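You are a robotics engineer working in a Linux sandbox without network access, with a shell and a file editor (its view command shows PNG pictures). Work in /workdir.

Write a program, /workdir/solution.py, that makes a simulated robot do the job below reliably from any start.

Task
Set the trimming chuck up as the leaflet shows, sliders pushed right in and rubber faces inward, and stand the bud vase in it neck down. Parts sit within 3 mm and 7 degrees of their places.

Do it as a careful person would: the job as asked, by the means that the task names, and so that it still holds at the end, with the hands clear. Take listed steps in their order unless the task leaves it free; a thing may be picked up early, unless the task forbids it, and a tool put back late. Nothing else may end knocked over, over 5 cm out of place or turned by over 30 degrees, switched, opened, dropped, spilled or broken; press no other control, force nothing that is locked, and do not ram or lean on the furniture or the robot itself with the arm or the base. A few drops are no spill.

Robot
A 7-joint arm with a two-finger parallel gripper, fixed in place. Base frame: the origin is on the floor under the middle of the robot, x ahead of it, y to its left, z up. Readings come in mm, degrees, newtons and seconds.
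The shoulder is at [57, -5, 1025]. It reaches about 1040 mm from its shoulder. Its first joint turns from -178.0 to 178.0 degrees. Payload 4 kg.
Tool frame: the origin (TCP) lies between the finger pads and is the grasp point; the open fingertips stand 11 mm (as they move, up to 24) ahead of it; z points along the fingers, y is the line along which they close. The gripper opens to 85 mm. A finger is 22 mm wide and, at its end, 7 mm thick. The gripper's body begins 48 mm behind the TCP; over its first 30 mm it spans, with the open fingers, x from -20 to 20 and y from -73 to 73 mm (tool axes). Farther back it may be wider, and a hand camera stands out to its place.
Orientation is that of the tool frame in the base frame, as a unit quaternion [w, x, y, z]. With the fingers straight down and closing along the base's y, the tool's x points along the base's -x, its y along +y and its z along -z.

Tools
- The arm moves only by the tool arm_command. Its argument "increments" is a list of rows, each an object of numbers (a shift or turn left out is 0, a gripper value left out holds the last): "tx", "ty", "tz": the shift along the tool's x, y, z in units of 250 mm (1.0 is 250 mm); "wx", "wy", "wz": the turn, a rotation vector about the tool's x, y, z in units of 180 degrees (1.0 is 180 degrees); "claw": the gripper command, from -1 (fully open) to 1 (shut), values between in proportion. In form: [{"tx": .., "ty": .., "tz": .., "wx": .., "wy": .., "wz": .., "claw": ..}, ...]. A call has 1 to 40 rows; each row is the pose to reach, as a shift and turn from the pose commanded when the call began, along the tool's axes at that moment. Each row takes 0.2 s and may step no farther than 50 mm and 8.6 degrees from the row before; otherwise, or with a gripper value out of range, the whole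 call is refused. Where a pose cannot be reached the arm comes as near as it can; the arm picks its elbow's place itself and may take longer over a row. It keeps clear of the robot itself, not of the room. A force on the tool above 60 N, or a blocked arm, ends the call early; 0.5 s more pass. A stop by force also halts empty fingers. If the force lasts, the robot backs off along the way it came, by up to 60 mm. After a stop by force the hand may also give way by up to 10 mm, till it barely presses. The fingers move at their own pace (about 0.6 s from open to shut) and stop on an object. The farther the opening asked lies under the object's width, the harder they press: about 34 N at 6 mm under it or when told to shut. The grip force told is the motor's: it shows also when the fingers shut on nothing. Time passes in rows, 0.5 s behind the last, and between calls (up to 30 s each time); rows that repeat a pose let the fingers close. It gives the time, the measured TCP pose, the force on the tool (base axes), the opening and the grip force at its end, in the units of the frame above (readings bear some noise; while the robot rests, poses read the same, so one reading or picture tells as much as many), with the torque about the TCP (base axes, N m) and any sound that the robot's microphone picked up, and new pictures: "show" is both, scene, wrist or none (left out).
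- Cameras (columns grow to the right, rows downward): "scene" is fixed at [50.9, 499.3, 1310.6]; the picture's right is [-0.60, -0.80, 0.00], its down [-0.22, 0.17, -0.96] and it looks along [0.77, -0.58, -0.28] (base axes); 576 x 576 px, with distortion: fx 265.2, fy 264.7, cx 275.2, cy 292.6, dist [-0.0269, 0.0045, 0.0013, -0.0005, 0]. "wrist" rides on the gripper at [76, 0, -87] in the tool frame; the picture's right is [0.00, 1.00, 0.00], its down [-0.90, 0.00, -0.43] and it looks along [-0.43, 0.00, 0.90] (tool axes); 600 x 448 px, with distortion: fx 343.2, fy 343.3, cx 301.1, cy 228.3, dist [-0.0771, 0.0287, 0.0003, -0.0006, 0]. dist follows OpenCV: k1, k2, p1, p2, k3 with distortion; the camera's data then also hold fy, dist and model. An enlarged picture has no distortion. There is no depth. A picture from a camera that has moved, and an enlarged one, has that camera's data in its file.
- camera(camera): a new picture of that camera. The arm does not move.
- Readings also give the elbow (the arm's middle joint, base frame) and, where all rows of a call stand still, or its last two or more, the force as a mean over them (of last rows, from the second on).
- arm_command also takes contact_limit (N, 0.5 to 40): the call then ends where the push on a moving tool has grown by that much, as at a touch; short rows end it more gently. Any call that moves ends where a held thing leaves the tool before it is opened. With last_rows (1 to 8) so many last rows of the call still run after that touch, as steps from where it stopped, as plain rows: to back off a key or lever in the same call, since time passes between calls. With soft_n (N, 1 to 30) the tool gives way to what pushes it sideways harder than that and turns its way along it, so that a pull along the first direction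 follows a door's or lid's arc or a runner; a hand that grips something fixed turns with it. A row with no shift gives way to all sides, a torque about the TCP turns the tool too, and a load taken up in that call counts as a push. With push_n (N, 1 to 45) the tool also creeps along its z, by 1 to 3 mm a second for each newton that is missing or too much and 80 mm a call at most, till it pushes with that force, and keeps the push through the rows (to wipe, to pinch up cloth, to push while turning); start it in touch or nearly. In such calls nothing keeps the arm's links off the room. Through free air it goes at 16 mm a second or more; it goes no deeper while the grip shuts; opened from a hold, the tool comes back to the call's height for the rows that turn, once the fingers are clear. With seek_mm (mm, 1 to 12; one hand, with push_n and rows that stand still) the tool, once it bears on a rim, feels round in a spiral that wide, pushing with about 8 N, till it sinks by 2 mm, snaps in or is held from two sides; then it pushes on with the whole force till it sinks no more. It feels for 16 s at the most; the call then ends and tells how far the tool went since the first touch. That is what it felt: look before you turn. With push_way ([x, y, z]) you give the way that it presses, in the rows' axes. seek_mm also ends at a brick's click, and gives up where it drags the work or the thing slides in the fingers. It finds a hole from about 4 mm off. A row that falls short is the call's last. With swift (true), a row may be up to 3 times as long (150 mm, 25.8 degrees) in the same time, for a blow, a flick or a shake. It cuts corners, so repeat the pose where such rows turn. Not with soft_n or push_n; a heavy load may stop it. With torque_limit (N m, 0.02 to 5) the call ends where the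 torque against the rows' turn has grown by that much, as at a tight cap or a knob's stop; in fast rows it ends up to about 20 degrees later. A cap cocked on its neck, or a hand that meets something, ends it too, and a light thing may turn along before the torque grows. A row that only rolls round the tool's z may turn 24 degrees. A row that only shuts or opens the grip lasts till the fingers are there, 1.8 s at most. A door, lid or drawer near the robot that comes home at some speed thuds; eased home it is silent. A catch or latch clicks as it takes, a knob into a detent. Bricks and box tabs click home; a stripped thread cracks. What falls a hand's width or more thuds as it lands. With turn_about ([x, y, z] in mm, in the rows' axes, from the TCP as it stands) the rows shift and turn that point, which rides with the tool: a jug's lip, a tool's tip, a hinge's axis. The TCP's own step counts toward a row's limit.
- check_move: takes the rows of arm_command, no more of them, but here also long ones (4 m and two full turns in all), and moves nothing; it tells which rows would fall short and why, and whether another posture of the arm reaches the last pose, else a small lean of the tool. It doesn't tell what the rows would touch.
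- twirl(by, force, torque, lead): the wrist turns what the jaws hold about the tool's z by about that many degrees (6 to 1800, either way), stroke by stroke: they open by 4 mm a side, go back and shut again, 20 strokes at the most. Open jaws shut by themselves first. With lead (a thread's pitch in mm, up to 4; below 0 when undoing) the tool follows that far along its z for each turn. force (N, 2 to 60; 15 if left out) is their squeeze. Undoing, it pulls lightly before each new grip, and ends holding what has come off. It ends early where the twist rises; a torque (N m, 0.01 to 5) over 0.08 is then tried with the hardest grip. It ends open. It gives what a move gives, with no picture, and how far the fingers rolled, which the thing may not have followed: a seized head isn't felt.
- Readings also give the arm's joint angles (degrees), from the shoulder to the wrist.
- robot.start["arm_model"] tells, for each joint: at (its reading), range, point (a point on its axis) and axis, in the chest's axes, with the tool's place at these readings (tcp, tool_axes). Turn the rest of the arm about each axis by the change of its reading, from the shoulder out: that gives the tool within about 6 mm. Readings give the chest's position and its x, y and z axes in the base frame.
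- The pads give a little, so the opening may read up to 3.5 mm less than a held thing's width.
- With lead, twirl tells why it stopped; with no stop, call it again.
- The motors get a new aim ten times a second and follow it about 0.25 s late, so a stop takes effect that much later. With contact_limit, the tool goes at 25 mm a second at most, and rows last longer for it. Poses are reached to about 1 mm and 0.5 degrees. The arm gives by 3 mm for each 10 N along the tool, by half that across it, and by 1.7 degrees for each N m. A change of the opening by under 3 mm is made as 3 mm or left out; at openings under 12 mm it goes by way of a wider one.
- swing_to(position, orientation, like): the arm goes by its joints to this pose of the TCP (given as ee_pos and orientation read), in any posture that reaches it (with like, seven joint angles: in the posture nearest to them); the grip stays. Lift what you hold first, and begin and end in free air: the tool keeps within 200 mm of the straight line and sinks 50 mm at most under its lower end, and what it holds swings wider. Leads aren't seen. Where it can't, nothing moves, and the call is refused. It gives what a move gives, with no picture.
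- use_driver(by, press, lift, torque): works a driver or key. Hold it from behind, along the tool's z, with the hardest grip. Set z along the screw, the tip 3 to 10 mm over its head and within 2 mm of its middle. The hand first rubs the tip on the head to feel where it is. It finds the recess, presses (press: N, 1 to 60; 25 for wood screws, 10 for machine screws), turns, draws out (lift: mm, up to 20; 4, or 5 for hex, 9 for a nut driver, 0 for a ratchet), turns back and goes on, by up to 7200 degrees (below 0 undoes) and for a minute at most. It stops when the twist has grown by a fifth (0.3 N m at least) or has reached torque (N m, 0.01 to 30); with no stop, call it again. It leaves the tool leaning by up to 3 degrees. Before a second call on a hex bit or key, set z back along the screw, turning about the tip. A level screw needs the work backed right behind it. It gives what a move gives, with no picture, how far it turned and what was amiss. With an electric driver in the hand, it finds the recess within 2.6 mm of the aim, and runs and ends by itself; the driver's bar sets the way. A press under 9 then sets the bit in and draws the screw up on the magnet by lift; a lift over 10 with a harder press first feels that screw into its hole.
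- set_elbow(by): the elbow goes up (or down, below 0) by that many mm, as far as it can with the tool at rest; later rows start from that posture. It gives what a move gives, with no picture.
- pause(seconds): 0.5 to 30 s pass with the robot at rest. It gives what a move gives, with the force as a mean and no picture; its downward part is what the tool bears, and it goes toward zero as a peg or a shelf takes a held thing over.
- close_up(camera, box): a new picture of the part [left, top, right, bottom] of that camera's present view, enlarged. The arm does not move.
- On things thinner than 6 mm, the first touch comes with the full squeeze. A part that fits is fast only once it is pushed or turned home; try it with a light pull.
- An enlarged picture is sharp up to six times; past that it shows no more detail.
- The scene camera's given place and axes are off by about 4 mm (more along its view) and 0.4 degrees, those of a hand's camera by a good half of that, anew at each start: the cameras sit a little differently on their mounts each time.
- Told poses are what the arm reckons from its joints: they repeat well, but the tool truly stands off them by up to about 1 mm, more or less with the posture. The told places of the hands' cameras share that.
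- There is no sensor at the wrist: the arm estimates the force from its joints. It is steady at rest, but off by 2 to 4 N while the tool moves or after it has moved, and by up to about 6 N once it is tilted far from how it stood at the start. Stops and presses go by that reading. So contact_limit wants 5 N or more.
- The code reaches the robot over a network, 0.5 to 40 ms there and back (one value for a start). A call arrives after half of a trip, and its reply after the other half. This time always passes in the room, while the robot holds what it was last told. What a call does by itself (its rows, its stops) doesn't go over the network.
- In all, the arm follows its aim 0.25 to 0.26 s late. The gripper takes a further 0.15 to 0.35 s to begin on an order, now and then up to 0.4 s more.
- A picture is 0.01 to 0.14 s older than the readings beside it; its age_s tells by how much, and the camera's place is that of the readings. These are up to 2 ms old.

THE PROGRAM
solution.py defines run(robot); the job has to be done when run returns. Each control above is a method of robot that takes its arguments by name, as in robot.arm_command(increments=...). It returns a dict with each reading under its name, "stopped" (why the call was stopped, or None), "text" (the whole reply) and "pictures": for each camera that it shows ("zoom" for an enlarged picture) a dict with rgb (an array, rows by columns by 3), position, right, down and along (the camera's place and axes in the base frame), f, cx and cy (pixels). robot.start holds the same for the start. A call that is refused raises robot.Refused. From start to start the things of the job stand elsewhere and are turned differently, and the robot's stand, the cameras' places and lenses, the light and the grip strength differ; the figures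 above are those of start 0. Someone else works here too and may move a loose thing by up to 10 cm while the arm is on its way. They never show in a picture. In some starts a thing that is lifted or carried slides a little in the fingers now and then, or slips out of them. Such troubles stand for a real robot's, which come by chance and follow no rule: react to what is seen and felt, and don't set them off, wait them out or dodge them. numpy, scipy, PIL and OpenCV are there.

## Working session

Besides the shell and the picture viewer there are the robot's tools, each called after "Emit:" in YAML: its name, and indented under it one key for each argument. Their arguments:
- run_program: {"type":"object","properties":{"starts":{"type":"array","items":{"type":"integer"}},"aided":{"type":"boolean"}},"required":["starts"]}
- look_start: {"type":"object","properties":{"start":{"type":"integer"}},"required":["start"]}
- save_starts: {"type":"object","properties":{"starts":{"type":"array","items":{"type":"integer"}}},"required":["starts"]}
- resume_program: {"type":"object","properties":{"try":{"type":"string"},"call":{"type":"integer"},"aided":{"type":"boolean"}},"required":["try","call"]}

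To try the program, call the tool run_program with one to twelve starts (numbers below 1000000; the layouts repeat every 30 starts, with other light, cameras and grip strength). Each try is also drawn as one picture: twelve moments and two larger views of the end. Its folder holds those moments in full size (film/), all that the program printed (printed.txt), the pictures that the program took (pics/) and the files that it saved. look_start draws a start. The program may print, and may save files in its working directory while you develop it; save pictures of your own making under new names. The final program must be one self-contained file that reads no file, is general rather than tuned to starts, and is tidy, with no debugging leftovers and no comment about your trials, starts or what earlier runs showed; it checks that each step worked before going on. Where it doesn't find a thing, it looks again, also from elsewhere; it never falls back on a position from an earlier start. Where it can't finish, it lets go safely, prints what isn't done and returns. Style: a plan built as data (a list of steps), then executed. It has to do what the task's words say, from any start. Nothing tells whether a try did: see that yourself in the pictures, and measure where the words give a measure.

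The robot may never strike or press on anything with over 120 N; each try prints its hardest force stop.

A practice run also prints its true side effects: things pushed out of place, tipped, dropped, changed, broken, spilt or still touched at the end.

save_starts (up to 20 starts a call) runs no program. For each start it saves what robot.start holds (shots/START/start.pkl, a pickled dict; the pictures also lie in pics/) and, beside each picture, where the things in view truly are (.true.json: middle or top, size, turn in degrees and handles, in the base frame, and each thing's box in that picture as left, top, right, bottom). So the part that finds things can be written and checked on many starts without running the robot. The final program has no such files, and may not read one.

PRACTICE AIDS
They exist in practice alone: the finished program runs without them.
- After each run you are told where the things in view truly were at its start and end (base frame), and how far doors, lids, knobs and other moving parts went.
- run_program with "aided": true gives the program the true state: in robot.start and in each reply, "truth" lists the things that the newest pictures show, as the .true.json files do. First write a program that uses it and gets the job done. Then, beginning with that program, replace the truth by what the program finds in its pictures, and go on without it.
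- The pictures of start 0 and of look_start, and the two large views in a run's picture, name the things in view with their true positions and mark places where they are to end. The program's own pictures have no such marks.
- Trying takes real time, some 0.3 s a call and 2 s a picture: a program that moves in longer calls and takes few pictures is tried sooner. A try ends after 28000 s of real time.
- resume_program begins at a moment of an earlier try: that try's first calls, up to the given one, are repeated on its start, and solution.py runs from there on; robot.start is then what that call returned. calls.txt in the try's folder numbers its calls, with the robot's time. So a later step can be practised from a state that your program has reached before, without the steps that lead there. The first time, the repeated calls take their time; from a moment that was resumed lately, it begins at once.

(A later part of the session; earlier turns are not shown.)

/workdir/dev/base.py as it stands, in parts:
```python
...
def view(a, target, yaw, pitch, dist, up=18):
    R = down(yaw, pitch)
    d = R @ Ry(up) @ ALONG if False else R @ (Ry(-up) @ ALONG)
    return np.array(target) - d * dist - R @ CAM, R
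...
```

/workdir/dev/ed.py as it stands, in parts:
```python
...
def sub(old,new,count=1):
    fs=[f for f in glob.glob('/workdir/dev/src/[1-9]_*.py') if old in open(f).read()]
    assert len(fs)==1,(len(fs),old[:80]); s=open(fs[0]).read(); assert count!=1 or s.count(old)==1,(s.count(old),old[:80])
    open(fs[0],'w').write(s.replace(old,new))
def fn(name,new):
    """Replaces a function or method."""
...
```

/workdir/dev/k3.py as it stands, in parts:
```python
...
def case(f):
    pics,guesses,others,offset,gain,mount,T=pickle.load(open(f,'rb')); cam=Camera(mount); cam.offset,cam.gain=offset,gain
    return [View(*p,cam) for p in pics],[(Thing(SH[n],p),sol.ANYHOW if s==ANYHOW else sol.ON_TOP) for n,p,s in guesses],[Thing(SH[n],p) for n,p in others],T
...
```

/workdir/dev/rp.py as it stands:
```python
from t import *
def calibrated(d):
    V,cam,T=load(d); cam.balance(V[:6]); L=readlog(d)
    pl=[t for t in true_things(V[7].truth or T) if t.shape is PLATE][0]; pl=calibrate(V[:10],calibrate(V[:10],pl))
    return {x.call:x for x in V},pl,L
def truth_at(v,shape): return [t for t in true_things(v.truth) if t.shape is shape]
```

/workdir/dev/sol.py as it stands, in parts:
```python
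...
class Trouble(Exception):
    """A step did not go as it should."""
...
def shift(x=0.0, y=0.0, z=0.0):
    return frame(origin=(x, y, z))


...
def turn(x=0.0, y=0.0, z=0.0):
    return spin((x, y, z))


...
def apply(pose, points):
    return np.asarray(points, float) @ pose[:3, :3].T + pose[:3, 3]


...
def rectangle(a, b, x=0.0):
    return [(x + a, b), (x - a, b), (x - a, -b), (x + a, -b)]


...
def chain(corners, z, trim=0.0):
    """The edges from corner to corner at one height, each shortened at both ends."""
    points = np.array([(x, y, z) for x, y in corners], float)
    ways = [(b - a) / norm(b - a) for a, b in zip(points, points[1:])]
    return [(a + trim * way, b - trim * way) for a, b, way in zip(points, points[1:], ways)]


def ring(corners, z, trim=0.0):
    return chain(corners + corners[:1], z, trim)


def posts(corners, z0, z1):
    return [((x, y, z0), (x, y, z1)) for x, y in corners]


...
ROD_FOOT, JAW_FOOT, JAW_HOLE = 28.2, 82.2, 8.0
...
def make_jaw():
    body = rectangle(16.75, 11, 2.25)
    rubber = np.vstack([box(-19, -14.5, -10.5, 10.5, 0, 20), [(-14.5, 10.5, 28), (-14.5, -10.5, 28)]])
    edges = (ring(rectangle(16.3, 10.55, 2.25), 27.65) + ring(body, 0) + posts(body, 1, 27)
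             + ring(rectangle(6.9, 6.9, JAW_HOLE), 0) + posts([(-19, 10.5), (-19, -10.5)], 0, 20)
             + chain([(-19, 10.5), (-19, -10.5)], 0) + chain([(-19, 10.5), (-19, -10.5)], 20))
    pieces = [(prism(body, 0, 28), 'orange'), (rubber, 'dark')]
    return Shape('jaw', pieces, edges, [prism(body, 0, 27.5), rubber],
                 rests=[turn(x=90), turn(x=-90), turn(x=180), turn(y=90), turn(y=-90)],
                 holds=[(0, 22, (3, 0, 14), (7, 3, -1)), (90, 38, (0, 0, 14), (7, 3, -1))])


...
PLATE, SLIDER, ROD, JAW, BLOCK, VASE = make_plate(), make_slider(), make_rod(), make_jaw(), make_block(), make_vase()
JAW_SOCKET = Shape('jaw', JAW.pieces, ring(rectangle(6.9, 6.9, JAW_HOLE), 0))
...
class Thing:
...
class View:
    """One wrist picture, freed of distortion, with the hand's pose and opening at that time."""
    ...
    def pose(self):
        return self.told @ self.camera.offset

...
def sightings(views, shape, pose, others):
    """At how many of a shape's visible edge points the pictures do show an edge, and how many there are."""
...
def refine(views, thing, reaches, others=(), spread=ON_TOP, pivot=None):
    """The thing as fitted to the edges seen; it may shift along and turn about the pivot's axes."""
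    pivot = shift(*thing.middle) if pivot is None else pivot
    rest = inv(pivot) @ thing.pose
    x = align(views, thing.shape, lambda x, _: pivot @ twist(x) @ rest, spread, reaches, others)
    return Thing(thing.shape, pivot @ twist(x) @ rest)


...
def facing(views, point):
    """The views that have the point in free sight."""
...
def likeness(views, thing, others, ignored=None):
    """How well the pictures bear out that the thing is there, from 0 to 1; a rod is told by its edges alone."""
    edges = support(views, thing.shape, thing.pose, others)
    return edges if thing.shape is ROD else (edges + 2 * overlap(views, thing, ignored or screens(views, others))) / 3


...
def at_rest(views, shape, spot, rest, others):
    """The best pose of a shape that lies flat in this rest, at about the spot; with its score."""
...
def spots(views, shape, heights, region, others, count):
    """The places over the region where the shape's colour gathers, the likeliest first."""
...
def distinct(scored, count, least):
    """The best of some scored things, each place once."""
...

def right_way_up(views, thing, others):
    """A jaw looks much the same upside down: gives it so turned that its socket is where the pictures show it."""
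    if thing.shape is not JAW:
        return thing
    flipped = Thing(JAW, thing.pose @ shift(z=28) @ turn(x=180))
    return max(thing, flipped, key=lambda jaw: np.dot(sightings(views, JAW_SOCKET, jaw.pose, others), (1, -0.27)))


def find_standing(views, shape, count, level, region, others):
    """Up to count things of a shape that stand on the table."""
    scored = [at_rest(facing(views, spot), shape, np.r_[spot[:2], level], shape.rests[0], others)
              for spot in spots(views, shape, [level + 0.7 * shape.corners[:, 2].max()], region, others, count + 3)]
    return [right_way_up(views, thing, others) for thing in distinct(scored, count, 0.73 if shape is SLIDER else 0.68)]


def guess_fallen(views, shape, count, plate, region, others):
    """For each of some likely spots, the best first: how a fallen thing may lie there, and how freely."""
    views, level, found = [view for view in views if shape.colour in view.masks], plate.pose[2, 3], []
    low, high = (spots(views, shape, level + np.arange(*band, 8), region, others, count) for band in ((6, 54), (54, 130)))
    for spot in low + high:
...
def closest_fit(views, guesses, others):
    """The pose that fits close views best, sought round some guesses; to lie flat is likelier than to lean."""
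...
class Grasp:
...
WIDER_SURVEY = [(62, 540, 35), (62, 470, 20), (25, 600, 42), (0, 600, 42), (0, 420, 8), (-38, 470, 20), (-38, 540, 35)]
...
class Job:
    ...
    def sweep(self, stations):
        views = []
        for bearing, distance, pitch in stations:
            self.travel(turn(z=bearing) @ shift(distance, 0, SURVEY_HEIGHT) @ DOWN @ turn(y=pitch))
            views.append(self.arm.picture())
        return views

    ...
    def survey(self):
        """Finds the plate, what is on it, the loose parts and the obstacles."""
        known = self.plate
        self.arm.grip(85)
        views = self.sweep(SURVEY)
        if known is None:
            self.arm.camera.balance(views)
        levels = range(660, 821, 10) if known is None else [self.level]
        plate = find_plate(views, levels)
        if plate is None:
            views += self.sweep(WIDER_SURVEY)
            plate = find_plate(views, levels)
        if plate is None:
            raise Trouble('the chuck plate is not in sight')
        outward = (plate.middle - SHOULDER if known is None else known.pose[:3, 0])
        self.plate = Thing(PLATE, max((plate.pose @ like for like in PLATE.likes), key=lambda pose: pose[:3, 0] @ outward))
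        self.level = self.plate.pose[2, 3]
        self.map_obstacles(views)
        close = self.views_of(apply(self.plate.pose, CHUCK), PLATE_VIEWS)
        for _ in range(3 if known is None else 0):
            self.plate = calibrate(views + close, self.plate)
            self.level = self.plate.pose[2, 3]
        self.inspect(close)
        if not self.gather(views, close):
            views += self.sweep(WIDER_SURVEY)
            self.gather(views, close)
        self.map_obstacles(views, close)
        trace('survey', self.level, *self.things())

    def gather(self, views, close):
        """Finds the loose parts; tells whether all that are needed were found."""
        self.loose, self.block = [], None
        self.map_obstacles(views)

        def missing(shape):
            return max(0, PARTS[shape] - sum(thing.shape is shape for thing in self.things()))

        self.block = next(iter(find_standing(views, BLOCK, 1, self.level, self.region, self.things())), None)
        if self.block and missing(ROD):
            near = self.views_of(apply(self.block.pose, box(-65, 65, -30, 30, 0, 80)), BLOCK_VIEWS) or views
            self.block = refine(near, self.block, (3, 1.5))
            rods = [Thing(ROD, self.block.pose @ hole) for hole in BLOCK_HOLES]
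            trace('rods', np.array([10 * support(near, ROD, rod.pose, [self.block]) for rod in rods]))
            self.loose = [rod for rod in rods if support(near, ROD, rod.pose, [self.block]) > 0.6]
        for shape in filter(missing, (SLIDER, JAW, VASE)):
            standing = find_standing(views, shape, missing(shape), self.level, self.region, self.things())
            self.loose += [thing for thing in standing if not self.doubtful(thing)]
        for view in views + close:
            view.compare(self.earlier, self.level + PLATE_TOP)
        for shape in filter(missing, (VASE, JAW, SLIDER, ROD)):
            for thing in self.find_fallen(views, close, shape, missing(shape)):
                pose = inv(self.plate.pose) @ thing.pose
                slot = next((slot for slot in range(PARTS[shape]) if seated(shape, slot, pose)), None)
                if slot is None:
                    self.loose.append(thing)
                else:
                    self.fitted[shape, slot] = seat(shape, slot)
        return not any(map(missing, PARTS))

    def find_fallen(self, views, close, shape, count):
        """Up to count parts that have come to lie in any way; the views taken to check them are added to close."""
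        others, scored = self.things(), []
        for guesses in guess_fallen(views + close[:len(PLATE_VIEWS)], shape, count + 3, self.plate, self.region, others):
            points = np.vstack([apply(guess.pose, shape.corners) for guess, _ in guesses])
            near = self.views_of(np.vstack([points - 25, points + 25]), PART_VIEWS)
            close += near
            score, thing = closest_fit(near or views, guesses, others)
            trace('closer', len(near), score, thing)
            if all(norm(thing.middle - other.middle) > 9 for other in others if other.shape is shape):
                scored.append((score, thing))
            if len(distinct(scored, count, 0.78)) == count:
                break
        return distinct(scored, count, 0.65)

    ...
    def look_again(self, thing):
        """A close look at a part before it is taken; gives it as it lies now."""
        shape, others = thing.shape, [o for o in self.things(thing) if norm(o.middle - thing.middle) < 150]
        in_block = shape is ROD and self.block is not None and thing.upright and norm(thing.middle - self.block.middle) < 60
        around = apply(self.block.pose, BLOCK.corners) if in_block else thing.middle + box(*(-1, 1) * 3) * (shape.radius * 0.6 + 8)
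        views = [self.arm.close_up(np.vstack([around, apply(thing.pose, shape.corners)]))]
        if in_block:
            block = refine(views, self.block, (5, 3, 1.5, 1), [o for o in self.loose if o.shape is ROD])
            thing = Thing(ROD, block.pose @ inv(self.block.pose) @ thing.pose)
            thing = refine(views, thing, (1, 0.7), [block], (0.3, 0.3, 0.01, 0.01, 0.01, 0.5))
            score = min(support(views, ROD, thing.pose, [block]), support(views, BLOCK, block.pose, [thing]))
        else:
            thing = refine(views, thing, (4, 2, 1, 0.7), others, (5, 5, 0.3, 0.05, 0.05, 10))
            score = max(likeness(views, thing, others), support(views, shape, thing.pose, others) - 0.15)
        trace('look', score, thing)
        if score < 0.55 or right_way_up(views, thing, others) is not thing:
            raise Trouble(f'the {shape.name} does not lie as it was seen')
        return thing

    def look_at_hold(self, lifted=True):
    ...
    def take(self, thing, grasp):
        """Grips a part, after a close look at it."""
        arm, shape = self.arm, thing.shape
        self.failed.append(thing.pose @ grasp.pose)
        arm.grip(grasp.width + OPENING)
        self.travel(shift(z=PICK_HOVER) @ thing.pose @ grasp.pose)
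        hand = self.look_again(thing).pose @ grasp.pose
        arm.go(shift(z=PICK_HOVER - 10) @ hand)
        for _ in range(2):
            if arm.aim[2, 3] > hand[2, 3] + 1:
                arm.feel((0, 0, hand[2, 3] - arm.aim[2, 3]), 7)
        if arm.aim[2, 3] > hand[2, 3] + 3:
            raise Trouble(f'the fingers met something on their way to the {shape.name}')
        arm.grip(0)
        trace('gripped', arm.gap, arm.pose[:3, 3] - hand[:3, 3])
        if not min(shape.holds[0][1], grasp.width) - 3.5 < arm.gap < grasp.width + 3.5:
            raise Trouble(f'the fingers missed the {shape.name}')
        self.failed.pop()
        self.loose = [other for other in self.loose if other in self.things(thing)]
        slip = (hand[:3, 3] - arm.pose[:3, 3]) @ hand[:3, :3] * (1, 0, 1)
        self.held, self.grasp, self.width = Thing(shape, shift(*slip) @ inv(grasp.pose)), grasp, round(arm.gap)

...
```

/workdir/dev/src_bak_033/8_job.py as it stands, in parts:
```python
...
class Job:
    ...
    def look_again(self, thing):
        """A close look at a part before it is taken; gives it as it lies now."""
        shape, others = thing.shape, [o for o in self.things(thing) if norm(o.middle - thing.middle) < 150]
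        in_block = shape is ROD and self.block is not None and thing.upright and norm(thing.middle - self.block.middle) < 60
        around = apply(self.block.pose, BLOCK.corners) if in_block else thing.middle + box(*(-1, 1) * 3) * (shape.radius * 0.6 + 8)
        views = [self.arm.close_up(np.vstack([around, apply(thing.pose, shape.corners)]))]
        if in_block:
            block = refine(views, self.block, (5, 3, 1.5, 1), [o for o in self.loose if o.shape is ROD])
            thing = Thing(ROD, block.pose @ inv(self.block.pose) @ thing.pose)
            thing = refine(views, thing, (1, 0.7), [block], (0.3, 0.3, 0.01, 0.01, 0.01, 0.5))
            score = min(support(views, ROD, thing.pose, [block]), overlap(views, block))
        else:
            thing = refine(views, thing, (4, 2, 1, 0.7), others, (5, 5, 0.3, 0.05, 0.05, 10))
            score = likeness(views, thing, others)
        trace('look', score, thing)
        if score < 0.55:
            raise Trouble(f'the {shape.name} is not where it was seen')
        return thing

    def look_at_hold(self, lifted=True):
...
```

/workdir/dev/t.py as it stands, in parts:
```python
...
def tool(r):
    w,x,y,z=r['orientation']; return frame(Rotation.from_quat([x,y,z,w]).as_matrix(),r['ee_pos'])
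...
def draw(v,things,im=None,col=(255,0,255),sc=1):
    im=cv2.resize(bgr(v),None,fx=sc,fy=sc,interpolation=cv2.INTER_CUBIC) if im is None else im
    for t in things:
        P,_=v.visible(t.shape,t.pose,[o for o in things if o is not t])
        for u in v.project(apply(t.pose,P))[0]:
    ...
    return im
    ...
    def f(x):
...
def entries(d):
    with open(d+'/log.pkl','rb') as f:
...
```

```bash
cd /workdir/dev; cat t.py; for f in k2.py k3.py k4.py; do echo "## $f"; cat $f; done; cat ed.py
```

```text
import sys,os,pickle,glob,time
sys.path.insert(0,os.path.dirname(os.path.abspath(__file__)))
import build
open('/workdir/dev/sol.py','w').write(build.source())
from sol import *
import sol
from mont import mont
np.set_printoptions(suppress=True,linewidth=200,precision=2,legacy='1.25')
def readlog(d):
    L=[]
    with open(d+'/log.pkl','rb') as f:
        while True:
            try: n,kw,r=pickle.load(f)
            except (EOFError,pickle.UnpicklingError): break
            for p in (r.get('pictures') or {}).values(): p['rgb']=cv2.imdecode(p['rgb'],1)
            L.append((n,kw,r))
    return L
def tool(r):
    w,x,y,z=r['orientation']; return frame(Rotation.from_quat([x,y,z,w]).as_matrix(),r['ee_pos'])
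NAMES={'chuck plate':PLATE,'chuck slider':SLIDER,'square rod':ROD,'chuck jaw':JAW,'rod block':BLOCK,'upturned bud vase':VASE}
def true_things(T):
    out=[]
    for o in T:
        s=NAMES.get(o['name'])
        if s: out.append(Thing(s,shift(*o['centre'][:2],o['foot_top_z'][0])@turn(z=o['yaw']+(30 if s is PLATE else 0))))
    return out
def load(d):
    L=readlog(d); r=L[0][2]; cam=Camera(inv(tool(r))@picture_pose(r['pictures']['wrist'])); V=[]; truth={}; last=r
    for i,(n,kw,r) in enumerate(L):
        if 'ee_pos' in r: last=r
        for o in r.get('truth') or []: truth[(o['name'],*(np.array(o['centre'])//1))]=o
        if n in('camera','close_up'):
            v=View(r['pictures']['wrist' if n=='camera' else 'zoom'],tool(last),last['finger_gap'],cam); v.call=i; v.zoom=n=='close_up'; v.truth=r.get('truth'); V.append(v)
    T=[]
    for o in truth.values():
        if not any(q['name']==o['name'] and norm(np.subtract(q['centre'],o['centre']))<4 for q in T): T.append(o)
    return V,cam,T
def bgr(v): return np.clip(v.rgb[:,:,::-1],0,255).astype(np.uint8).copy()
def draw(v,things,im=None,col=(255,0,255),sc=1):
    im=cv2.resize(bgr(v),None,fx=sc,fy=sc,interpolation=cv2.INTER_CUBIC) if im is None else im
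    for t in things:
        P,_=v.visible(t.shape,t.pose,[o for o in things if o is not t])
        for u in v.project(apply(t.pose,P))[0]:
            u=(u+.5)*sc-.5; cv2.circle(im,(int(round(u[0])),int(round(u[1]))),0 if sc==1 and not getattr(v,"zoom",1) else 1,col,-1)
    return im
def maskim(v):
    im=np.full(v.rgb.shape,90,np.uint8)
    for k,c in dict(dark=(0,0,0),green=(0,150,0),pale=(255,255,0),wood=(0,255,255),orange=(0,100,255),blue=(255,0,0)).items(): im[v.masks[k]]=c
    im[~v.open]=im[~v.open]//2+np.array([100,0,100],np.uint8)
    return im
SURV=sorted(glob.glob('/workdir/runs/014_*'))

def _trace(*a):
    def f(x):
        if isinstance(x, np.ndarray): return '[' + ' '.join('%.1f' % v for v in x.ravel()) + ']'
        return '%.2f' % x if isinstance(x, (float, np.floating)) else str(x)
    if sol.VERB: print('   ',*map(f,a))
sol.trace=_trace; sol.VERB=True
class End(Exception): pass
class Replay:
    """Gives back the logged pictures in order, with the readings that went with them."""
    class Refused(Exception): pass
    def __init__(s,d): s.L=readlog(d); s.start=s.L[0][2]; s.i=0; s.last=s.start
    def __getattr__(s,name):
        def call(**kw):
            if s.i+1>=len(s.L): raise End()
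            if name in('camera','close_up'):
                while s.L[s.i+1][0] not in('camera','close_up'):
                    s.i+=1
                    if s.i+1>=len(s.L): raise End()
            elif s.L[s.i+1][0] in('camera','close_up'): return s.last
            s.i+=1; r=s.L[s.i][2]
            if 'ee_pos' in r: s.last=r
            return r
        return call
def offline(d):
    """A Job that has surveyed, from the first ten logged pictures."""
    V,cam,T=load(d); L=readlog(d)
    class R: start=L[0][2]
    job=Job(R); job.arm.camera=cam; job.arm.grip=lambda g:None; n=[0]
    def sweep(st): n[0]+=1; return V[:6] if n[0]==1 else []
    job.sweep=sweep; job.plate_views=lambda:V[6:10]; job.survey(); job.wider=n[0]>1
    return job,V,T
def entries(d):
    with open(d+'/log.pkl','rb') as f:
        while True:
            try: yield pickle.load(f)
            except (EOFError,pickle.UnpicklingError): return
def some_views(run,calls,calib=True):
    """The views of some calls, with a camera balanced (and calibrated on the true plate) from the first ten."""
    V=[]; out={}
    for i,(n,kw,r) in enumerate(entries('/workdir/runs/'+run)):
        if i==0: cam=Camera(inv(tool(r))@picture_pose(r['pictures']['wrist']))
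        if 'ee_pos' in r: last=r
        if n not in('camera','close_up') or (len(V)>=10 and i not in calls): continue
        p=dict(r['pictures']['wrist' if n=='camera' else 'zoom']); p['rgb']=cv2.imdecode(p['rgb'],1)
        v=View(p,tool(last),last['finger_gap'],cam); v.truth=r.get('truth'); v.call=i; v.zoom=n=='close_up'
        if i in calls: out[i]=v
        if len(V)<10:
            V.append(v)
            if len(V)==10:
                cam.balance(V[:6])
                if calib: pl=[t for t in true_things(V[7].truth) if t.shape is PLATE][0]; calibrate(V,calibrate(V,pl))
    return out
## k2.py
from t import *
# collects the closest_fit cases of runs into /tmp/cases/*.pkl (views and truth included)
os.makedirs('/tmp/cases',exist_ok=True)
for d in sorted(sum((glob.glob('/workdir/runs/'+a) for a in sys.argv[1:]),[])):
    if not os.path.exists(d+'/cases.pkl'): continue
    L=readlog(d); f=open(d+'/cases.pkl','rb'); seen=[]
    while True:
        try: calls,guesses,others,offset,gain=pickle.load(f)
        except (EOFError,pickle.UnpicklingError): break
        if len(calls)>3: continue
        m=guesses[0][1][:3,3]; name=guesses[0][0]
        pics=[]
        for c in calls:
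            last=next(L[i][2] for i in range(c,-1,-1) if 'ee_pos' in L[i][2]); pics.append((L[c][2]['pictures']['zoom'],tool(last),last['finger_gap']))
        T=[o for c in range(max(0,calls[0]-30),calls[-1]+1) if L[c][0] in('camera','close_up') for o in L[c][2].get('truth') or [] if o['name'] in NAMES and NAMES[o['name']].name==name]
        T=list({tuple(np.round(o['centre'])):o for o in T}.values())
        if sum(n==name and norm(q-m)<25 for n,q in seen)>=2: continue
        seen.append((name,m)); r=L[0][2]
        pickle.dump((pics,guesses,others,offset,gain,inv(tool(r))@picture_pose(r['pictures']['wrist']),T),open('/tmp/cases/%s_%s_%04d_%d.pkl'%(name,os.path.basename(d).replace('start',''),calls[0],len(seen)),'wb'))
## k3.py
from t import *
from multiprocessing import Pool
SH={s.name:s for s in (PLATE,SLIDER,ROD,JAW,BLOCK,VASE)}; sol.trace=lambda *a:None; cv2.setNumThreads(1)
def case(f):
    pics,guesses,others,offset,gain,mount,T=pickle.load(open(f,'rb')); cam=Camera(mount); cam.offset,cam.gain=offset,gain
    return [View(*p,cam) for p in pics],[(Thing(SH[n],p),sol.ANYHOW if s==ANYHOW else sol.ON_TOP) for n,p,s in guesses],[Thing(SH[n],p) for n,p in others],T
def one(f):
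    V,G,O,T=case(f); t0=time.time(); s,th=sol.closest_fit(V,G,O); dt=time.time()-t0
    o=min(T,key=lambda o:norm(o['centre']-th.middle)) if T else None; tilt=np.degrees(np.arccos(np.clip(th.pose[2,2],-1,1)))
    near=min([norm(np.subtract(q['centre'],g.middle)) for q in T for g,_ in G]+[999]); known=min([norm(x.middle-th.middle) for x in O if x.shape is th.shape]+[999])<9
    return os.path.basename(f)[:-4],s,norm(o['centre']-th.middle) if o else 999,tilt,o['tilt'] if o else -1,near,known,dt
if __name__=='__main__':
    R=Pool(2).map(one,sorted(glob.glob('/tmp/cases/'+sys.argv[1]+'*')),1)
    good=[r for r in R if r[2]<3.5 and not r[6]]; print('good',len(good),np.sort([r[1] for r in good]).round(2),'time %.1f'%np.mean([r[7] for r in R]))
    print('errs',np.sort([r[2] for r in good]).round(1),'tilt',np.sort([min(abs(r[3]-r[4]),abs(180-r[3]-r[4])) for r in good]).round())
    print('known',sum(r[6] for r in R)); print('false',np.sort([r[1] for r in R if r[2]>=3.5 and r[5]>35 and not r[6]]).round(2))
    for r in R:
        if not r[6] and (r[2]>=3.5 and (r[5]<=35 or r[1]>.58) or r[2]<3.5 and r[1]<.7): print('%s %.2f err %.1f t%.0f/%d guess %.0f'%r[:6])
## k4.py
from k3 import *
rows=[]
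for a in sys.argv[1:]:
    V,G,O,T=case(glob.glob('/tmp/cases/'+a+'*')[0]); s,th=sol.closest_fit(V,G,O); print(s,th.middle,th.pose[:3,2],[round(support([v],th.shape,th.pose,O),2) for v in V],[len(v.visible(th.shape,th.pose,O)[0]) for v in V])
    rows.append(np.hstack([cv2.resize(draw(v,[th]),(360,269)) for v in V]+[np.zeros((269,360,3),np.uint8)]*(3-len(V))))
cv2.imwrite('/workdir/pics/a.png',np.vstack(rows))
import glob
def sub(old,new,count=1):
    fs=[f for f in glob.glob('/workdir/dev/src/[1-9]_*.py') if old in open(f).read()]
    assert len(fs)==1,(len(fs),old[:80]); s=open(fs[0]).read(); assert count!=1 or s.count(old)==1,(s.count(old),old[:80])
    open(fs[0],'w').write(s.replace(old,new))
def fn(name,new):
    """Replaces a function or method."""
    import re
    hit=[]
    for f in glob.glob('/workdir/dev/src/[1-9]_*.py'):
        s=open(f).read()
        for m in re.finditer(r'^( *)def %s\('%name,s,re.M): hit.append((f,s,m))
    assert len(hit)==1,(name,len(hit)); f,s,m=hit[0]; ind=len(m[1])
    lines=s[m.start():].split('\n'); n=1
    while n<len(lines) and (not lines[n].strip() or len(lines[n])-len(lines[n].lstrip())>ind): n+=1
    while not lines[n-1].strip(): n-=1
    rest='\n'.join(lines[n:])
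    open(f,'w').write(s[:m.start()]+(new.strip('\n')+'\n'+rest if new else rest.lstrip('\n')))
```

```bash
cd /workdir/dev; export OMP_NUM_THREADS=1 OPENBLAS_NUM_THREADS=1; ls /tmp/cases | sed 's/_.*//' | sort | uniq -c; python3 k2.py '03[3-6]*' '040*'; ls /tmp/cases | sed 's/_.*//' | sort | uniq -c; ls /tmp/cases | grep jaw | tr '\n' ' '; python3 k4.py jaw_040_209_0126 jaw_040_209_0160
```

```text
     35 jaw
     29 rod
     13 slider
     18 vase
     38 jaw
     41 rod
     17 slider
     24 vase
jaw_030_14_0649_5.pkl jaw_030_1_0421_3.pkl jaw_030_1_0428_4.pkl jaw_030_1_0434_5.pkl jaw_030_1_0457_6.pkl jaw_030_1_0464_7.pkl jaw_030_1_0471_8.pkl jaw_030_1_0493_9.pkl jaw_030_1_0544_10.pkl jaw_030_1_0551_11.pkl jaw_030_1_0557_12.pkl jaw_030_1_0603_13.pkl jaw_030_1_0617_14.pkl jaw_030_1_0649_15.pkl jaw_030_1_0655_16.pkl jaw_030_1_0662_17.pkl jaw_030_1_0689_18.pkl jaw_030_1_0732_19.pkl jaw_030_1_0738_20.pkl jaw_030_1_0771_21.pkl jaw_030_1_0785_22.pkl jaw_030_1_0798_23.pkl jaw_030_1_0805_24.pkl jaw_030_1_0834_25.pkl jaw_030_1_0986_26.pkl jaw_030_1_1050_27.pkl jaw_030_1_1056_28.pkl jaw_030_1_1112_29.pkl jaw_030_1_1228_30.pkl jaw_030_7_0346_2.pkl jaw_030_7_0379_3.pkl jaw_030_7_0454_5.pkl jaw_030_7_0461_6.pkl jaw_030_7_0467_7.pkl jaw_030_7_0545_15.pkl jaw_036_148_0235_1.pkl jaw_040_209_0126_1.pkl jaw_040_209_0160_2.pkl 0.8270041279896724 [347.5  344.39 752.6 ] [ 0.52 -0.85 -0.03] [0.58, 0.84, 0.83] [159, 210, 198]
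0.8426520361010151 [347.27 344.48 750.14] [ 0.53 -0.85  0.  ] [0.43, 0.63, 0.91] [177, 210, 187]
```

View /workdir/pics/a.png

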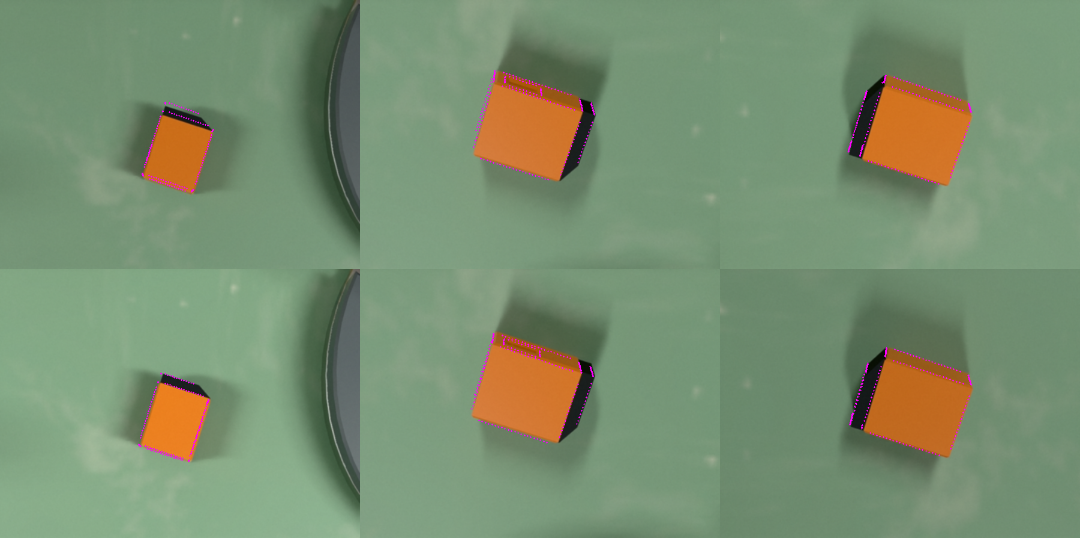

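```bash
cd /workdir/dev; export OMP_NUM_THREADS=1 OPENBLAS_NUM_THREADS=1; cat > j1.py <<'E'
from k3 import *
V,G,O,T=case(glob.glob('/tmp/cases/jaw_040_209_0126*')[0]); s,th=sol.closest_fit(V,G,O); cam=V[0].camera
W={}
for i,(n,kw,r) in enumerate(entries('/workdir/runs/040_start209')):
    if 'ee_pos' in r: last=r
    if i in(133,167):
        p=dict(r['pictures']['zoom']); p['rgb']=cv2.imdecode(p['rgb'],1); W[i]=View(p,tool(last),last['finger_gap'],cam)
ims=[]
for i in W:
    t=refine([W[i]],th,(4,2,1,.7),[],(5,5,.3,.05,.05,10)); f=Thing(JAW,t.pose@shift(z=28)@turn(x=180))
    print(i,likeness([W[i]],t,[]),sightings([W[i]],JAW,t.pose,[]),sightings([W[i]],JAW_SOCKET,t.pose,[]),sightings([W[i]],JAW_SOCKET,f.pose,[]))
    ims.append(draw(W[i],[t],sc=1))
cv2.imwrite('../pics/a.png',np.hstack(ims))
E
python3 j1.py
```

```text
133 0.9065561917925421 (118.56685, 147) (0, 0) (20.0, 36)
167 0.9440480887097283 (146.16965, 155) (0, 0) (0.03617706, 36)
```

View /workdir/pics/a.png

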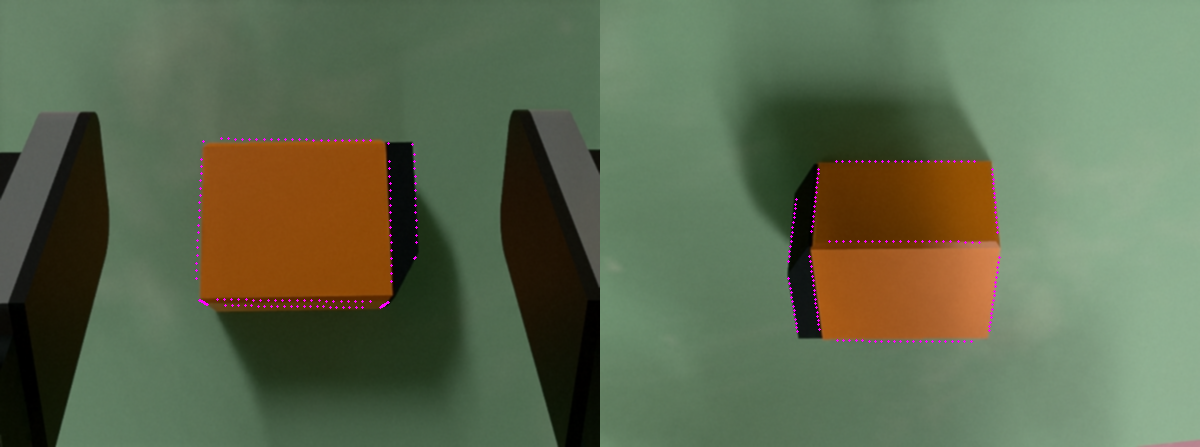

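```bash
cd /workdir/dev; export OMP_NUM_THREADS=1 OPENBLAS_NUM_THREADS=1; cat n1.py; echo ------; cat g1.py; echo -----; cat h5.py; grep -v "fallen rod\|inspect" ../runs/035_start139/trace.txt | cut -c1-220 | grep -B8 -A8 "no loose rod"
```

```text
from t import *
# natural drops: when after the grip, from what height
for d in sorted(glob.glob('/workdir/runs/0[0-9]*')):
    if not os.path.exists(d+'/trace.txt') or not os.path.exists(d+'/log.pkl'): continue
    T=open(d+'/trace.txt').read().split('\n'); hits=[int(l.split()[0]) for l in T if 'left the tool' in l or 'no longer in the fingers' in l or (len(sys.argv)>1 and 'practice drop of a jaw' in l)]
    if not hits: continue
    R=[]
    with open(d+'/log.pkl','rb') as f:
        while len(R)<=max(hits):
            r=pickle.load(f)[2]; R.append({k:r.get(k) for k in ('clock','ee_pos','finger_gap')})
    for h in hits:
        g=[int(l.split()[0]) for l in T if ' gripped ' in l and int(l.split()[0])<=h]; step=[l for l in T if ' STEP ' in l and int(l.split()[0])<=h]
        if g and R[h]['clock']: print(os.path.basename(d),h,step[-1][9:24],'dt %.1f'%(R[h]['clock']-R[g[-1]]['clock']),'from',R[g[-1]]['ee_pos'],'moved',np.subtract(R[h]['ee_pos'],R[g[-1]]['ee_pos']).round(), 'PRACTICE'*any(l.split()[:1]==[str(h)] and 'practice' in l for l in T))
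------
from rp import *
# g1.py run name a b: true places of a part over the calls
L=readlog('/workdir/runs/'+sys.argv[1]); last=None
for i,(n,kw,r) in enumerate(L):
    if int(sys.argv[3])<=i<=int(sys.argv[4]):
        for o in r.get('truth') or []:
            if sys.argv[2] in o['name'] and o['tilt']>3:
                k=(*np.round(o['centre']),round(o['yaw']),o['tilt'])
                if k!=last: print(i,k); last=k
-----
from h4 import *
for d,n,start,v,o,first in cases():
    if not first and o['tilt']<3: continue
    pv=pivot_of(v.tool); row=[]
    for tilt in (-12,-7,0,7,12):
        best=None
        for down in (0,3,6,9,12,15):
            c=shift(*start.middle-(0,0,down))@frame(pv[:3,:3])
            g=Thing(start.shape,c@turn(y=tilt)@inv(c)@shift(z=-down)@start.pose)
            f=refine([v],g,(3,1.5,.7),(),(.2,1,4,.1,1 if tilt else .1,.2),c); s=support([v],f.shape,f.pose)-0.01*norm(f.middle-start.middle)
            if best is None or s>best[0]: best=s,(f.middle-start.middle)@pv[:3,:3]
        row.append(best)
    S=np.array([r[0] for r in row]); k=S.argmax()
    if S[k]>S[2]+0.04 or o['tilt']>2.5 or S[2]<0.7: print(d,n,start.shape.name,'true',o['tilt'],((o['centre']-start.middle)@pv[:3,:3]).round(1),S,'gain %.2f'%(S[k]-S[2]),row[k][1].round(1),row[2][1].round(1),flush=True)
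296 hold 0.95 [-0.1 0.3 -0.7] 0.02 rod-true[-0.8 -1.4 -0.9] t0/0
298 lowered True [0.6 -0.4 15.1]
300 plate 0.81 [-0.3 -0.3 -0.4] -0.04
301 hold 0.96 [-0.0 0.1 -0.3] 0.02 rod-true[-0.3 -1.3 -0.5] t0/0
303 lowered True [0.2 -0.5 -1.5]
306 plate 0.82 [-0.1 0.3 0.2] 0.02
306 confirm 1 0.66 [0.4 0.6 -0.1] [-0.3 0.5 0.3] rod-true[-0.2 -0.3 0.3] t1/0
306 STEP stand a rod in slider 3
306 TROUBLE no loose rod is in sight
333 rods [3.1 2.9 3.4]
339 closer 3 0.42 rod-true[-165.6 -159.4 -13.7] t11/0
346 closer 3 0.72 rod-true[0.6 0.2 1.2] t88/91
352 closer 3 0.67 rod-true[-0.0 0.1 1.7] t88/91
352 survey 740.28 plate-true[-0.2 0.6 0.8] t0/0 block-true[-0.1 0.2 0.3] t0/0 rod-true[-0.3 0.9 0.5] t0/0 rod-true[-0.5 -0.1 0.4] t0/0 slider-true[-0.1 0.5 0.5] t0/0 slider-true[-0.6 0.4 0.6] t0/0 slider-true[-0.6 -0.2 0
352 STEP stand a rod in slider 3
352 choose [615.6 -8.8 773.2] cost 2.04 5.49 width 10 lean 75.00 None
356 look 0.84 rod-true[-0.6 0.1 1.1] t88/91
```

```bash
cd /workdir/dev; grep -v "inspect" ../runs/035_start139/trace.txt | cut -c1-250 | grep -n "TROUBLE\|closer\|rods \|fallen rod\|STEP\|gripped\|choose" | sed -n 12,90p
```

```text
26: 89 choose [634.0 185.9 758.3] cost 0.00 0.00 width 20 lean 0.00 None
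28: 96 gripped 20.00 [-0.3 -0.3 -0.1]
36:109 STEP push slider 3 right in
37:109 choose [393.9 55.6 758.3] cost 0.49 0.00 width 20 lean 0.00 None
39:115 gripped 20.00 [0.4 -0.0 0.2]
47:128 STEP stand a rod in slider 1
48:149 choose [412.9 -238.9 781.3] cost 0.00 0.00 width 10 lean 0.00 None
50:156 gripped 10.00 [0.4 0.8 0.1]
60:171 STEP stand a rod in slider 2
61:171 choose [426.4 -205.5 781.3] cost 0.00 0.00 width 10 lean 0.00 None
63:177 gripped 10.00 [0.4 -0.4 -0.3]
65:180 TROUBLE stopped in row 14: the held thing left the tool; the commanded pose is now the measured one
66:205 rods [3.2 3.1 9.9]
67:205 fallen rod [565.0 25.0 770.3] 0.21 rod-true[11.6 27.5 0.3] t0/0 0.16 rod-true[8.3 12.9 -29.7] t90/0 0.19 rod-true[9.0 20.9 -32.0] t69/0
68:205 fallen rod [560.0 2.5 754.3] 0.37 rod-true[0.4 1.4 0.3] t0/0 0.15 rod-true[6.5 -7.4 -29.7] t90/0 0.15 rod-true[7.6 0.5 -32.5] t88/0
69:205 fallen rod [605.0 -15.0 770.3] 0.18 rod-true[13.1 26.0 -2.5] t0/0 0.19 rod-true[13.1 19.8 -32.5] t90/0 0.31 rod-true[12.5 17.7 -28.9] t62/0
70:205 fallen rod [402.5 -282.5 746.3] 0.08 rod-true[-37.1 -110.3 -5.7] t0/0 0.11 rod-true[-33.7 -99.8 -35.7] t90/0 0.13 rod-true[-39.4 -127.3 -55.1] t24/0
71:205 fallen rod [560.0 20.0 794.3] 0.37 rod-true[0.7 1.9 0.3] t0/0 0.16 rod-true[8.5 12.1 -29.7] t90/0 0.15 rod-true[8.7 15.0 -27.4] t27/0
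72:205 fallen rod [602.5 -12.5 794.3] 0.12 rod-true[13.5 32.9 -2.5] t0/0 0.19 rod-true[12.9 19.1 -32.5] t90/0 0.18 rod-true[14.5 23.1 -40.5] t66/0
73:205 fallen rod [417.5 -230.0 810.3] 0.48 rod-true[-27.2 -67.5 -5.7] t0/0 0.64 rod-true[-23.2 -57.3 18.0] t16/0
74:212 closer 3 0.46 rod-true[-25.7 -57.9 14.7] t15/0
75:219 closer 3 0.59 rod-true[0.3 1.0 0.3] t0/0
76:226 closer 3 0.59 rod-true[0.1 1.1 0.3] t0/0
77:233 closer 3 0.48 rod-true[-7.8 -1.5 -75.8] t14/0
78:253 rods [3.1 3.2 9.7]
79:253 fallen rod [565.0 25.0 770.3] 0.21 rod-true[11.6 27.5 0.3] t0/0 0.16 rod-true[8.3 12.9 -29.7] t90/0 0.19 rod-true[9.0 20.9 -32.0] t69/0
80:253 fallen rod [560.0 2.5 754.3] 0.37 rod-true[0.4 1.4 0.3] t0/0 0.15 rod-true[6.5 -7.4 -29.7] t90/0 0.15 rod-true[7.6 0.5 -32.5] t88/0
81:253 fallen rod [605.0 -15.0 770.3] 0.18 rod-true[13.1 26.0 -2.5] t0/0 0.19 rod-true[13.1 19.8 -32.5] t90/0 0.31 rod-true[12.5 17.7 -28.9] t62/0
82:253 fallen rod [402.5 -282.5 746.3] 0.08 rod-true[-37.0 -110.3 -5.7] t0/0 0.11 rod-true[-33.7 -99.8 -35.7] t90/0 0.13 rod-true[-39.4 -127.3 -55.1] t24/0
83:253 fallen rod [560.0 20.0 794.3] 0.37 rod-true[0.7 1.9 0.3] t0/0 0.16 rod-true[8.5 12.1 -29.7] t90/0 0.15 rod-true[8.7 15.0 -27.4] t27/0
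84:253 fallen rod [602.5 -12.5 794.3] 0.12 rod-true[13.5 32.9 -2.5] t0/0 0.19 rod-true[12.9 19.1 -32.5] t90/0 0.18 rod-true[14.5 23.1 -40.5] t66/0
85:253 fallen rod [417.5 -230.0 810.3] 0.48 rod-true[-27.2 -67.5 -5.7] t0/0 0.64 rod-true[-23.2 -57.3 18.0] t16/0
86:259 closer 3 0.45 rod-true[-25.1 -58.1 14.6] t15/0
87:266 closer 3 0.58 rod-true[0.5 0.8 0.3] t0/0
88:272 closer 3 0.60 rod-true[0.1 0.9 0.3] t0/0
89:279 closer 3 0.46 rod-true[2.2 12.3 -71.6] t6/0
91:279 STEP stand a rod in slider 2
92:279 choose [438.6 -172.2 781.3] cost 0.00 0.00 width 10 lean 0.00 None
94:286 gripped 10.00 [-0.3 0.5 0.2]
107:306 STEP stand a rod in slider 3
108:306 TROUBLE no loose rod is in sight
109:333 rods [3.1 2.9 3.4]
110:333 fallen rod [615.0 -7.5 770.3] 0.33 rod-true[2.2 0.8 28.5] t0/91 0.32 rod-true[0.8 -4.1 -1.5] t90/91 0.43 rod-true[2.7 4.1 -4.8] t86/91
111:333 fallen rod [455.0 -132.5 746.3] 0.13 rod-true[-131.0 -84.7 -27.7] t0/0 0.16 rod-true[-133.3 -110.1 -57.7] t90/0 0.15 rod-true[-135.4 -95.7 -75.6] t18/0
112:333 fallen rod [607.5 92.5 746.3] 0.18 rod-true[24.6 41.7 -75.9] t17/0
113:333 fallen rod [402.5 -282.5 746.3] 0.04 rod-true[-188.6 -237.0 -27.7] t0/0 0.08 rod-true[-182.3 -228.1 -57.7] t90/0 0.11 rod-true[-188.5 -249.6 -67.8] t24/0
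114:333 fallen rod [610.0 -7.5 794.3] 0.36 rod-true[9.9 31.3 -2.5] t0/0 0.29 rod-true[-15.0 -6.6 -1.5] t90/91 0.46 rod-true[-2.2 0.9 10.8] t60/91
115:333 fallen rod [417.5 -230.0 810.3] 0.46 rod-true[-175.3 -196.7 -27.7] t0/0 0.60 rod-true[-172.1 -182.7 4.0] t16/0
116:339 closer 3 0.42 rod-true[-165.6 -159.4 -13.7] t11/0
117:346 closer 3 0.72 rod-true[0.6 0.2 1.2] t88/91
118:352 closer 3 0.67 rod-true[-0.0 0.1 1.7] t88/91
120:352 STEP stand a rod in slider 3
121:352 choose [615.6 -8.8 773.2] cost 2.04 5.49 width 10 lean 75.00 None
123:359 gripped 10.00 [0.3 -0.2 -0.2]
130:369 STEP put a jaw on rod 1, rubber face inward
131:369 choose [459.8 237.7 754.3] cost 0.00 1.10 width 22 lean 0.00 None
133:376 gripped 22.00 [0.2 -0.2 -0.2]
140:386 STEP put a jaw on rod 2, rubber face inward
141:386 choose [385.8 233.3 754.3] cost 0.39 1.10 width 22 lean 0.00 None
143:392 gripped 22.00 [0.3 0.2 -0.6]
150:402 STEP put a jaw on rod 3, rubber face inward
151:402 choose [628.9 251.5 754.3] cost 0.00 1.10 width 22 lean 0.00 None
153:409 gripped 22.00 [0.1 -0.0 -0.1]
160:419 STEP stand the vase neck down between the jaws
161:419 choose [565.0 -211.8 794.3] cost 0.35 0.00 width 56 lean 0.00 None
163:425 gripped 56.00 [0.2 -0.1 0.3]
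```

```bash
cd /workdir/dev; export OMP_NUM_THREADS=1 OPENBLAS_NUM_THREADS=1; time python3 k3.py rod; time python3 k3.py jaw
```

```text
good 25 [0.59 0.59 0.71 0.74 0.75 0.76 0.78 0.82 0.82 0.82 0.83 0.85 0.85 0.85 0.85 0.88 0.88 0.89 0.9  0.91 0.91 0.92 0.92 0.93 0.95] time 3.9
errs [0.6 0.6 0.7 0.7 0.8 1.  1.  1.1 1.1 1.1 1.1 1.1 1.2 1.3 1.3 1.3 1.3 1.4 1.6 1.7 1.8 1.9 2.1 2.1 3.1] tilt [0. 0. 0. 0. 0. 0. 0. 0. 0. 0. 0. 0. 0. 0. 0. 0. 0. 0. 0. 0. 0. 0. 0. 0. 1.]
known 0
false [0.26 0.42 0.44 0.45 0.45 0.46 0.46 0.48 0.51 0.52 0.55 0.56 0.57]
rod_027_5_0143_1 0.55 err 31.1 t12/0 guess 28
rod_027_5_0143_4 0.55 err 31.1 t12/0 guess 28
rod_035_139_0207_2 0.46 err 31.6 t165/0 guess 32
rod_035_139_0215_3 0.59 err 1.1 t0/0 guess 2
rod_035_139_0222_4 0.59 err 1.1 t0/0 guess 2
good 10 [0.83 0.84 0.84 0.88 0.88 0.89 0.89 0.89 0.89 0.89] time 9.2
errs [0.7 1.  1.2 1.8 2.  2.1 2.3 2.4 2.6 2.6] tilt [0. 0. 0. 0. 0. 0. 0. 0. 2. 2.]
known 0
false [0.06 0.08 0.1  0.11 0.16 0.22 0.22 0.24 0.25 0.25 0.25 0.35 0.36 0.38 0.38 0.39 0.39 0.4  0.41 0.42 0.42 0.46 0.46 0.48 0.5  0.51 0.53 0.57]
real	1m22.251s
user	2m37.238s
sys	0m0.427s

real	3m2.422s
user	5m44.508s
sys	0m0.318s
```

```bash
cd /workdir/dev; export OMP_NUM_THREADS=1 OPENBLAS_NUM_THREADS=1; python3 - <<'E'
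from ed import *
fn('right_way_up','''
def right_way_up(views, thing, others):
    """A jaw looks much the same upside down: gives it so turned that its socket is where views of its ends show it."""
    if thing.shape is not JAW:
        return thing
    sights = [apply(inv(thing.pose), view.pose[:3, 3]) - JAW.middle for view in views]
    views = [view for view, sight in zip(views, sights) if abs(sight[2]) > 0.4 * norm(sight)]
    flipped = Thing(JAW, thing.pose @ shift(z=28) @ turn(x=180))
    return max(thing, flipped, key=lambda jaw: np.dot(sightings(views, JAW_SOCKET, jaw.pose, others), (1, -0.27)))
''')
sub('''             + ring(rectangle(6.9, 6.9, JAW_HOLE), 0) + posts([(-19, 10.5), (-19, -10.5)], 0, 20)
             + chain([(-19, 10.5), (-19, -10.5)], 0) + chain([(-19, 10.5), (-19, -10.5)], 20))
''','''             + ring(rectangle(6.9, 6.9, JAW_HOLE), 0) + posts(face, 0, 20) + chain(face, 0) + chain(face, 20))
    edges += [((x, y, z), (-14.5, y, top)) for (x, y), (z, top) in product(face, ((0, 0), (20, 28)))]
''')
sub('''    body = rectangle(16.75, 11, 2.25)
''','''    body, face = rectangle(16.75, 11, 2.25), [(-19, 10.5), (-19, -10.5)]
''')
sub('''"""A close look at a part before it is taken; gives it as it lies now."""''','''"""A close look at a part before it is taken; gives its fitted pose, and the part the right way up."""''')
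sub('''        if score < 0.55 or right_way_up(views, thing, others) is not thing:
            raise Trouble(f'the {shape.name} does not lie as it was seen')
        return thing
''','''        if score < 0.55:
            raise Trouble(f'the {shape.name} does not lie as it was seen')
        return thing.pose, right_way_up(views, thing, others)
''')
sub('''        hand = self.look_again(thing).pose @ grasp.pose
''','''        pose, seen = self.look_again(thing)
        hand = pose @ grasp.pose
        grasp = Grasp(inv(seen.pose) @ hand, grasp.width, grasp.cost)
''')
fn('find_standing','''
def find_standing(views, shape, count, level, region, others):
    """Up to count things of a shape that stand on the table; unless the fit is very good, none may fit better lying."""
    scored = []
    for spot in spots(views, shape, [level + 0.7 * shape.corners[:, 2].max()], region, others, count + 3):
        fits = (at_rest(facing(views, spot), shape, np.r_[spot[:2], level], rest, others) for rest in shape.rests)
        score, thing = next(fits)
        if score > 0.85 or (score > 0.68 and all(other < score + 0.03 for other, _ in fits)):
            scored.append((score, right_way_up(views, thing, others)))
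    return distinct(scored, count, 0.73 if shape is SLIDER else 0)
''')
sub('''        if not self.gather(views, close):
            views += self.sweep(WIDER_SURVEY)
            self.gather(views, close)
''','''        if not self.gather(views, close, 0.65):
            views += self.sweep(WIDER_SURVEY)
            self.gather(views, close, 0.57)
''')
sub('''    def gather(self, views, close):
        """Finds the loose parts; tells whether all that are needed were found."""''','''    def gather(self, views, close, least):
        """Finds the loose parts, fallen ones with at least that score; tells whether all that are needed were found."""''')
sub('''for thing in self.find_fallen(views, close, shape, missing(shape)):''','''for thing in self.find_fallen(views, close, shape, missing(shape), least):''')
sub('''def find_fallen(self, views, close, shape, count):''','''def find_fallen(self, views, close, shape, count, least):''')
sub('''        return distinct(scored, count, 0.65)''','''        return distinct(scored, count, least)''')
E
python3 j1.py; ls /workdir/dev/*.py; ls /workdir/shots | wc -l
```

```text
133 0.906407782433532 (127.546814, 157) (0, 0) (19.0, 36)
167 0.9411269219471815 (159.16524, 170) (0, 0) (0.027589226, 36)
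/workdir/dev/arm0.py
/workdir/dev/b1.py
/workdir/dev/base.py
/workdir/dev/build.py
/workdir/dev/c1.py
/workdir/dev/calls.py
/workdir/dev/chk.py
/workdir/dev/colours.py
/workdir/dev/drop.py
/workdir/dev/ed.py
/workdir/dev/ev.py
/workdir/dev/f1.py
/workdir/dev/f2.py
/workdir/dev/f3.py
/workdir/dev/f4.py
/workdir/dev/f5.py
/workdir/dev/f6.py
/workdir/dev/f7.py
/workdir/dev/f8.py
/workdir/dev/final_039.py
/workdir/dev/g1.py
/workdir/dev/geo_hole.py
/workdir/dev/geo_parts.py
/workdir/dev/geo_plate.py
/workdir/dev/h1.py
/workdir/dev/h3.py
/workdir/dev/h4.py
/workdir/dev/h5.py
/workdir/dev/hand_view.py
/workdir/dev/j1.py
/workdir/dev/k1.py
/workdir/dev/k2.py
/workdir/dev/k3.py
/workdir/dev/k4.py
/workdir/dev/log.py
/workdir/dev/mont.py
/workdir/dev/mv.py
/workdir/dev/n1.py
/workdir/dev/r1.py
/workdir/dev/r2.py
/workdir/dev/rp.py
/workdir/dev/s1.py
/workdir/dev/s2.py
/workdir/dev/s3.py
/workdir/dev/show.py
/workdir/dev/sol.py
/workdir/dev/st.py
/workdir/dev/t.py
/workdir/dev/t1.py
/workdir/dev/t2.py
/workdir/dev/t3.py
/workdir/dev/t4.py
/workdir/dev/tr.py
/workdir/dev/vf.py
/workdir/dev/vis.py
70
```

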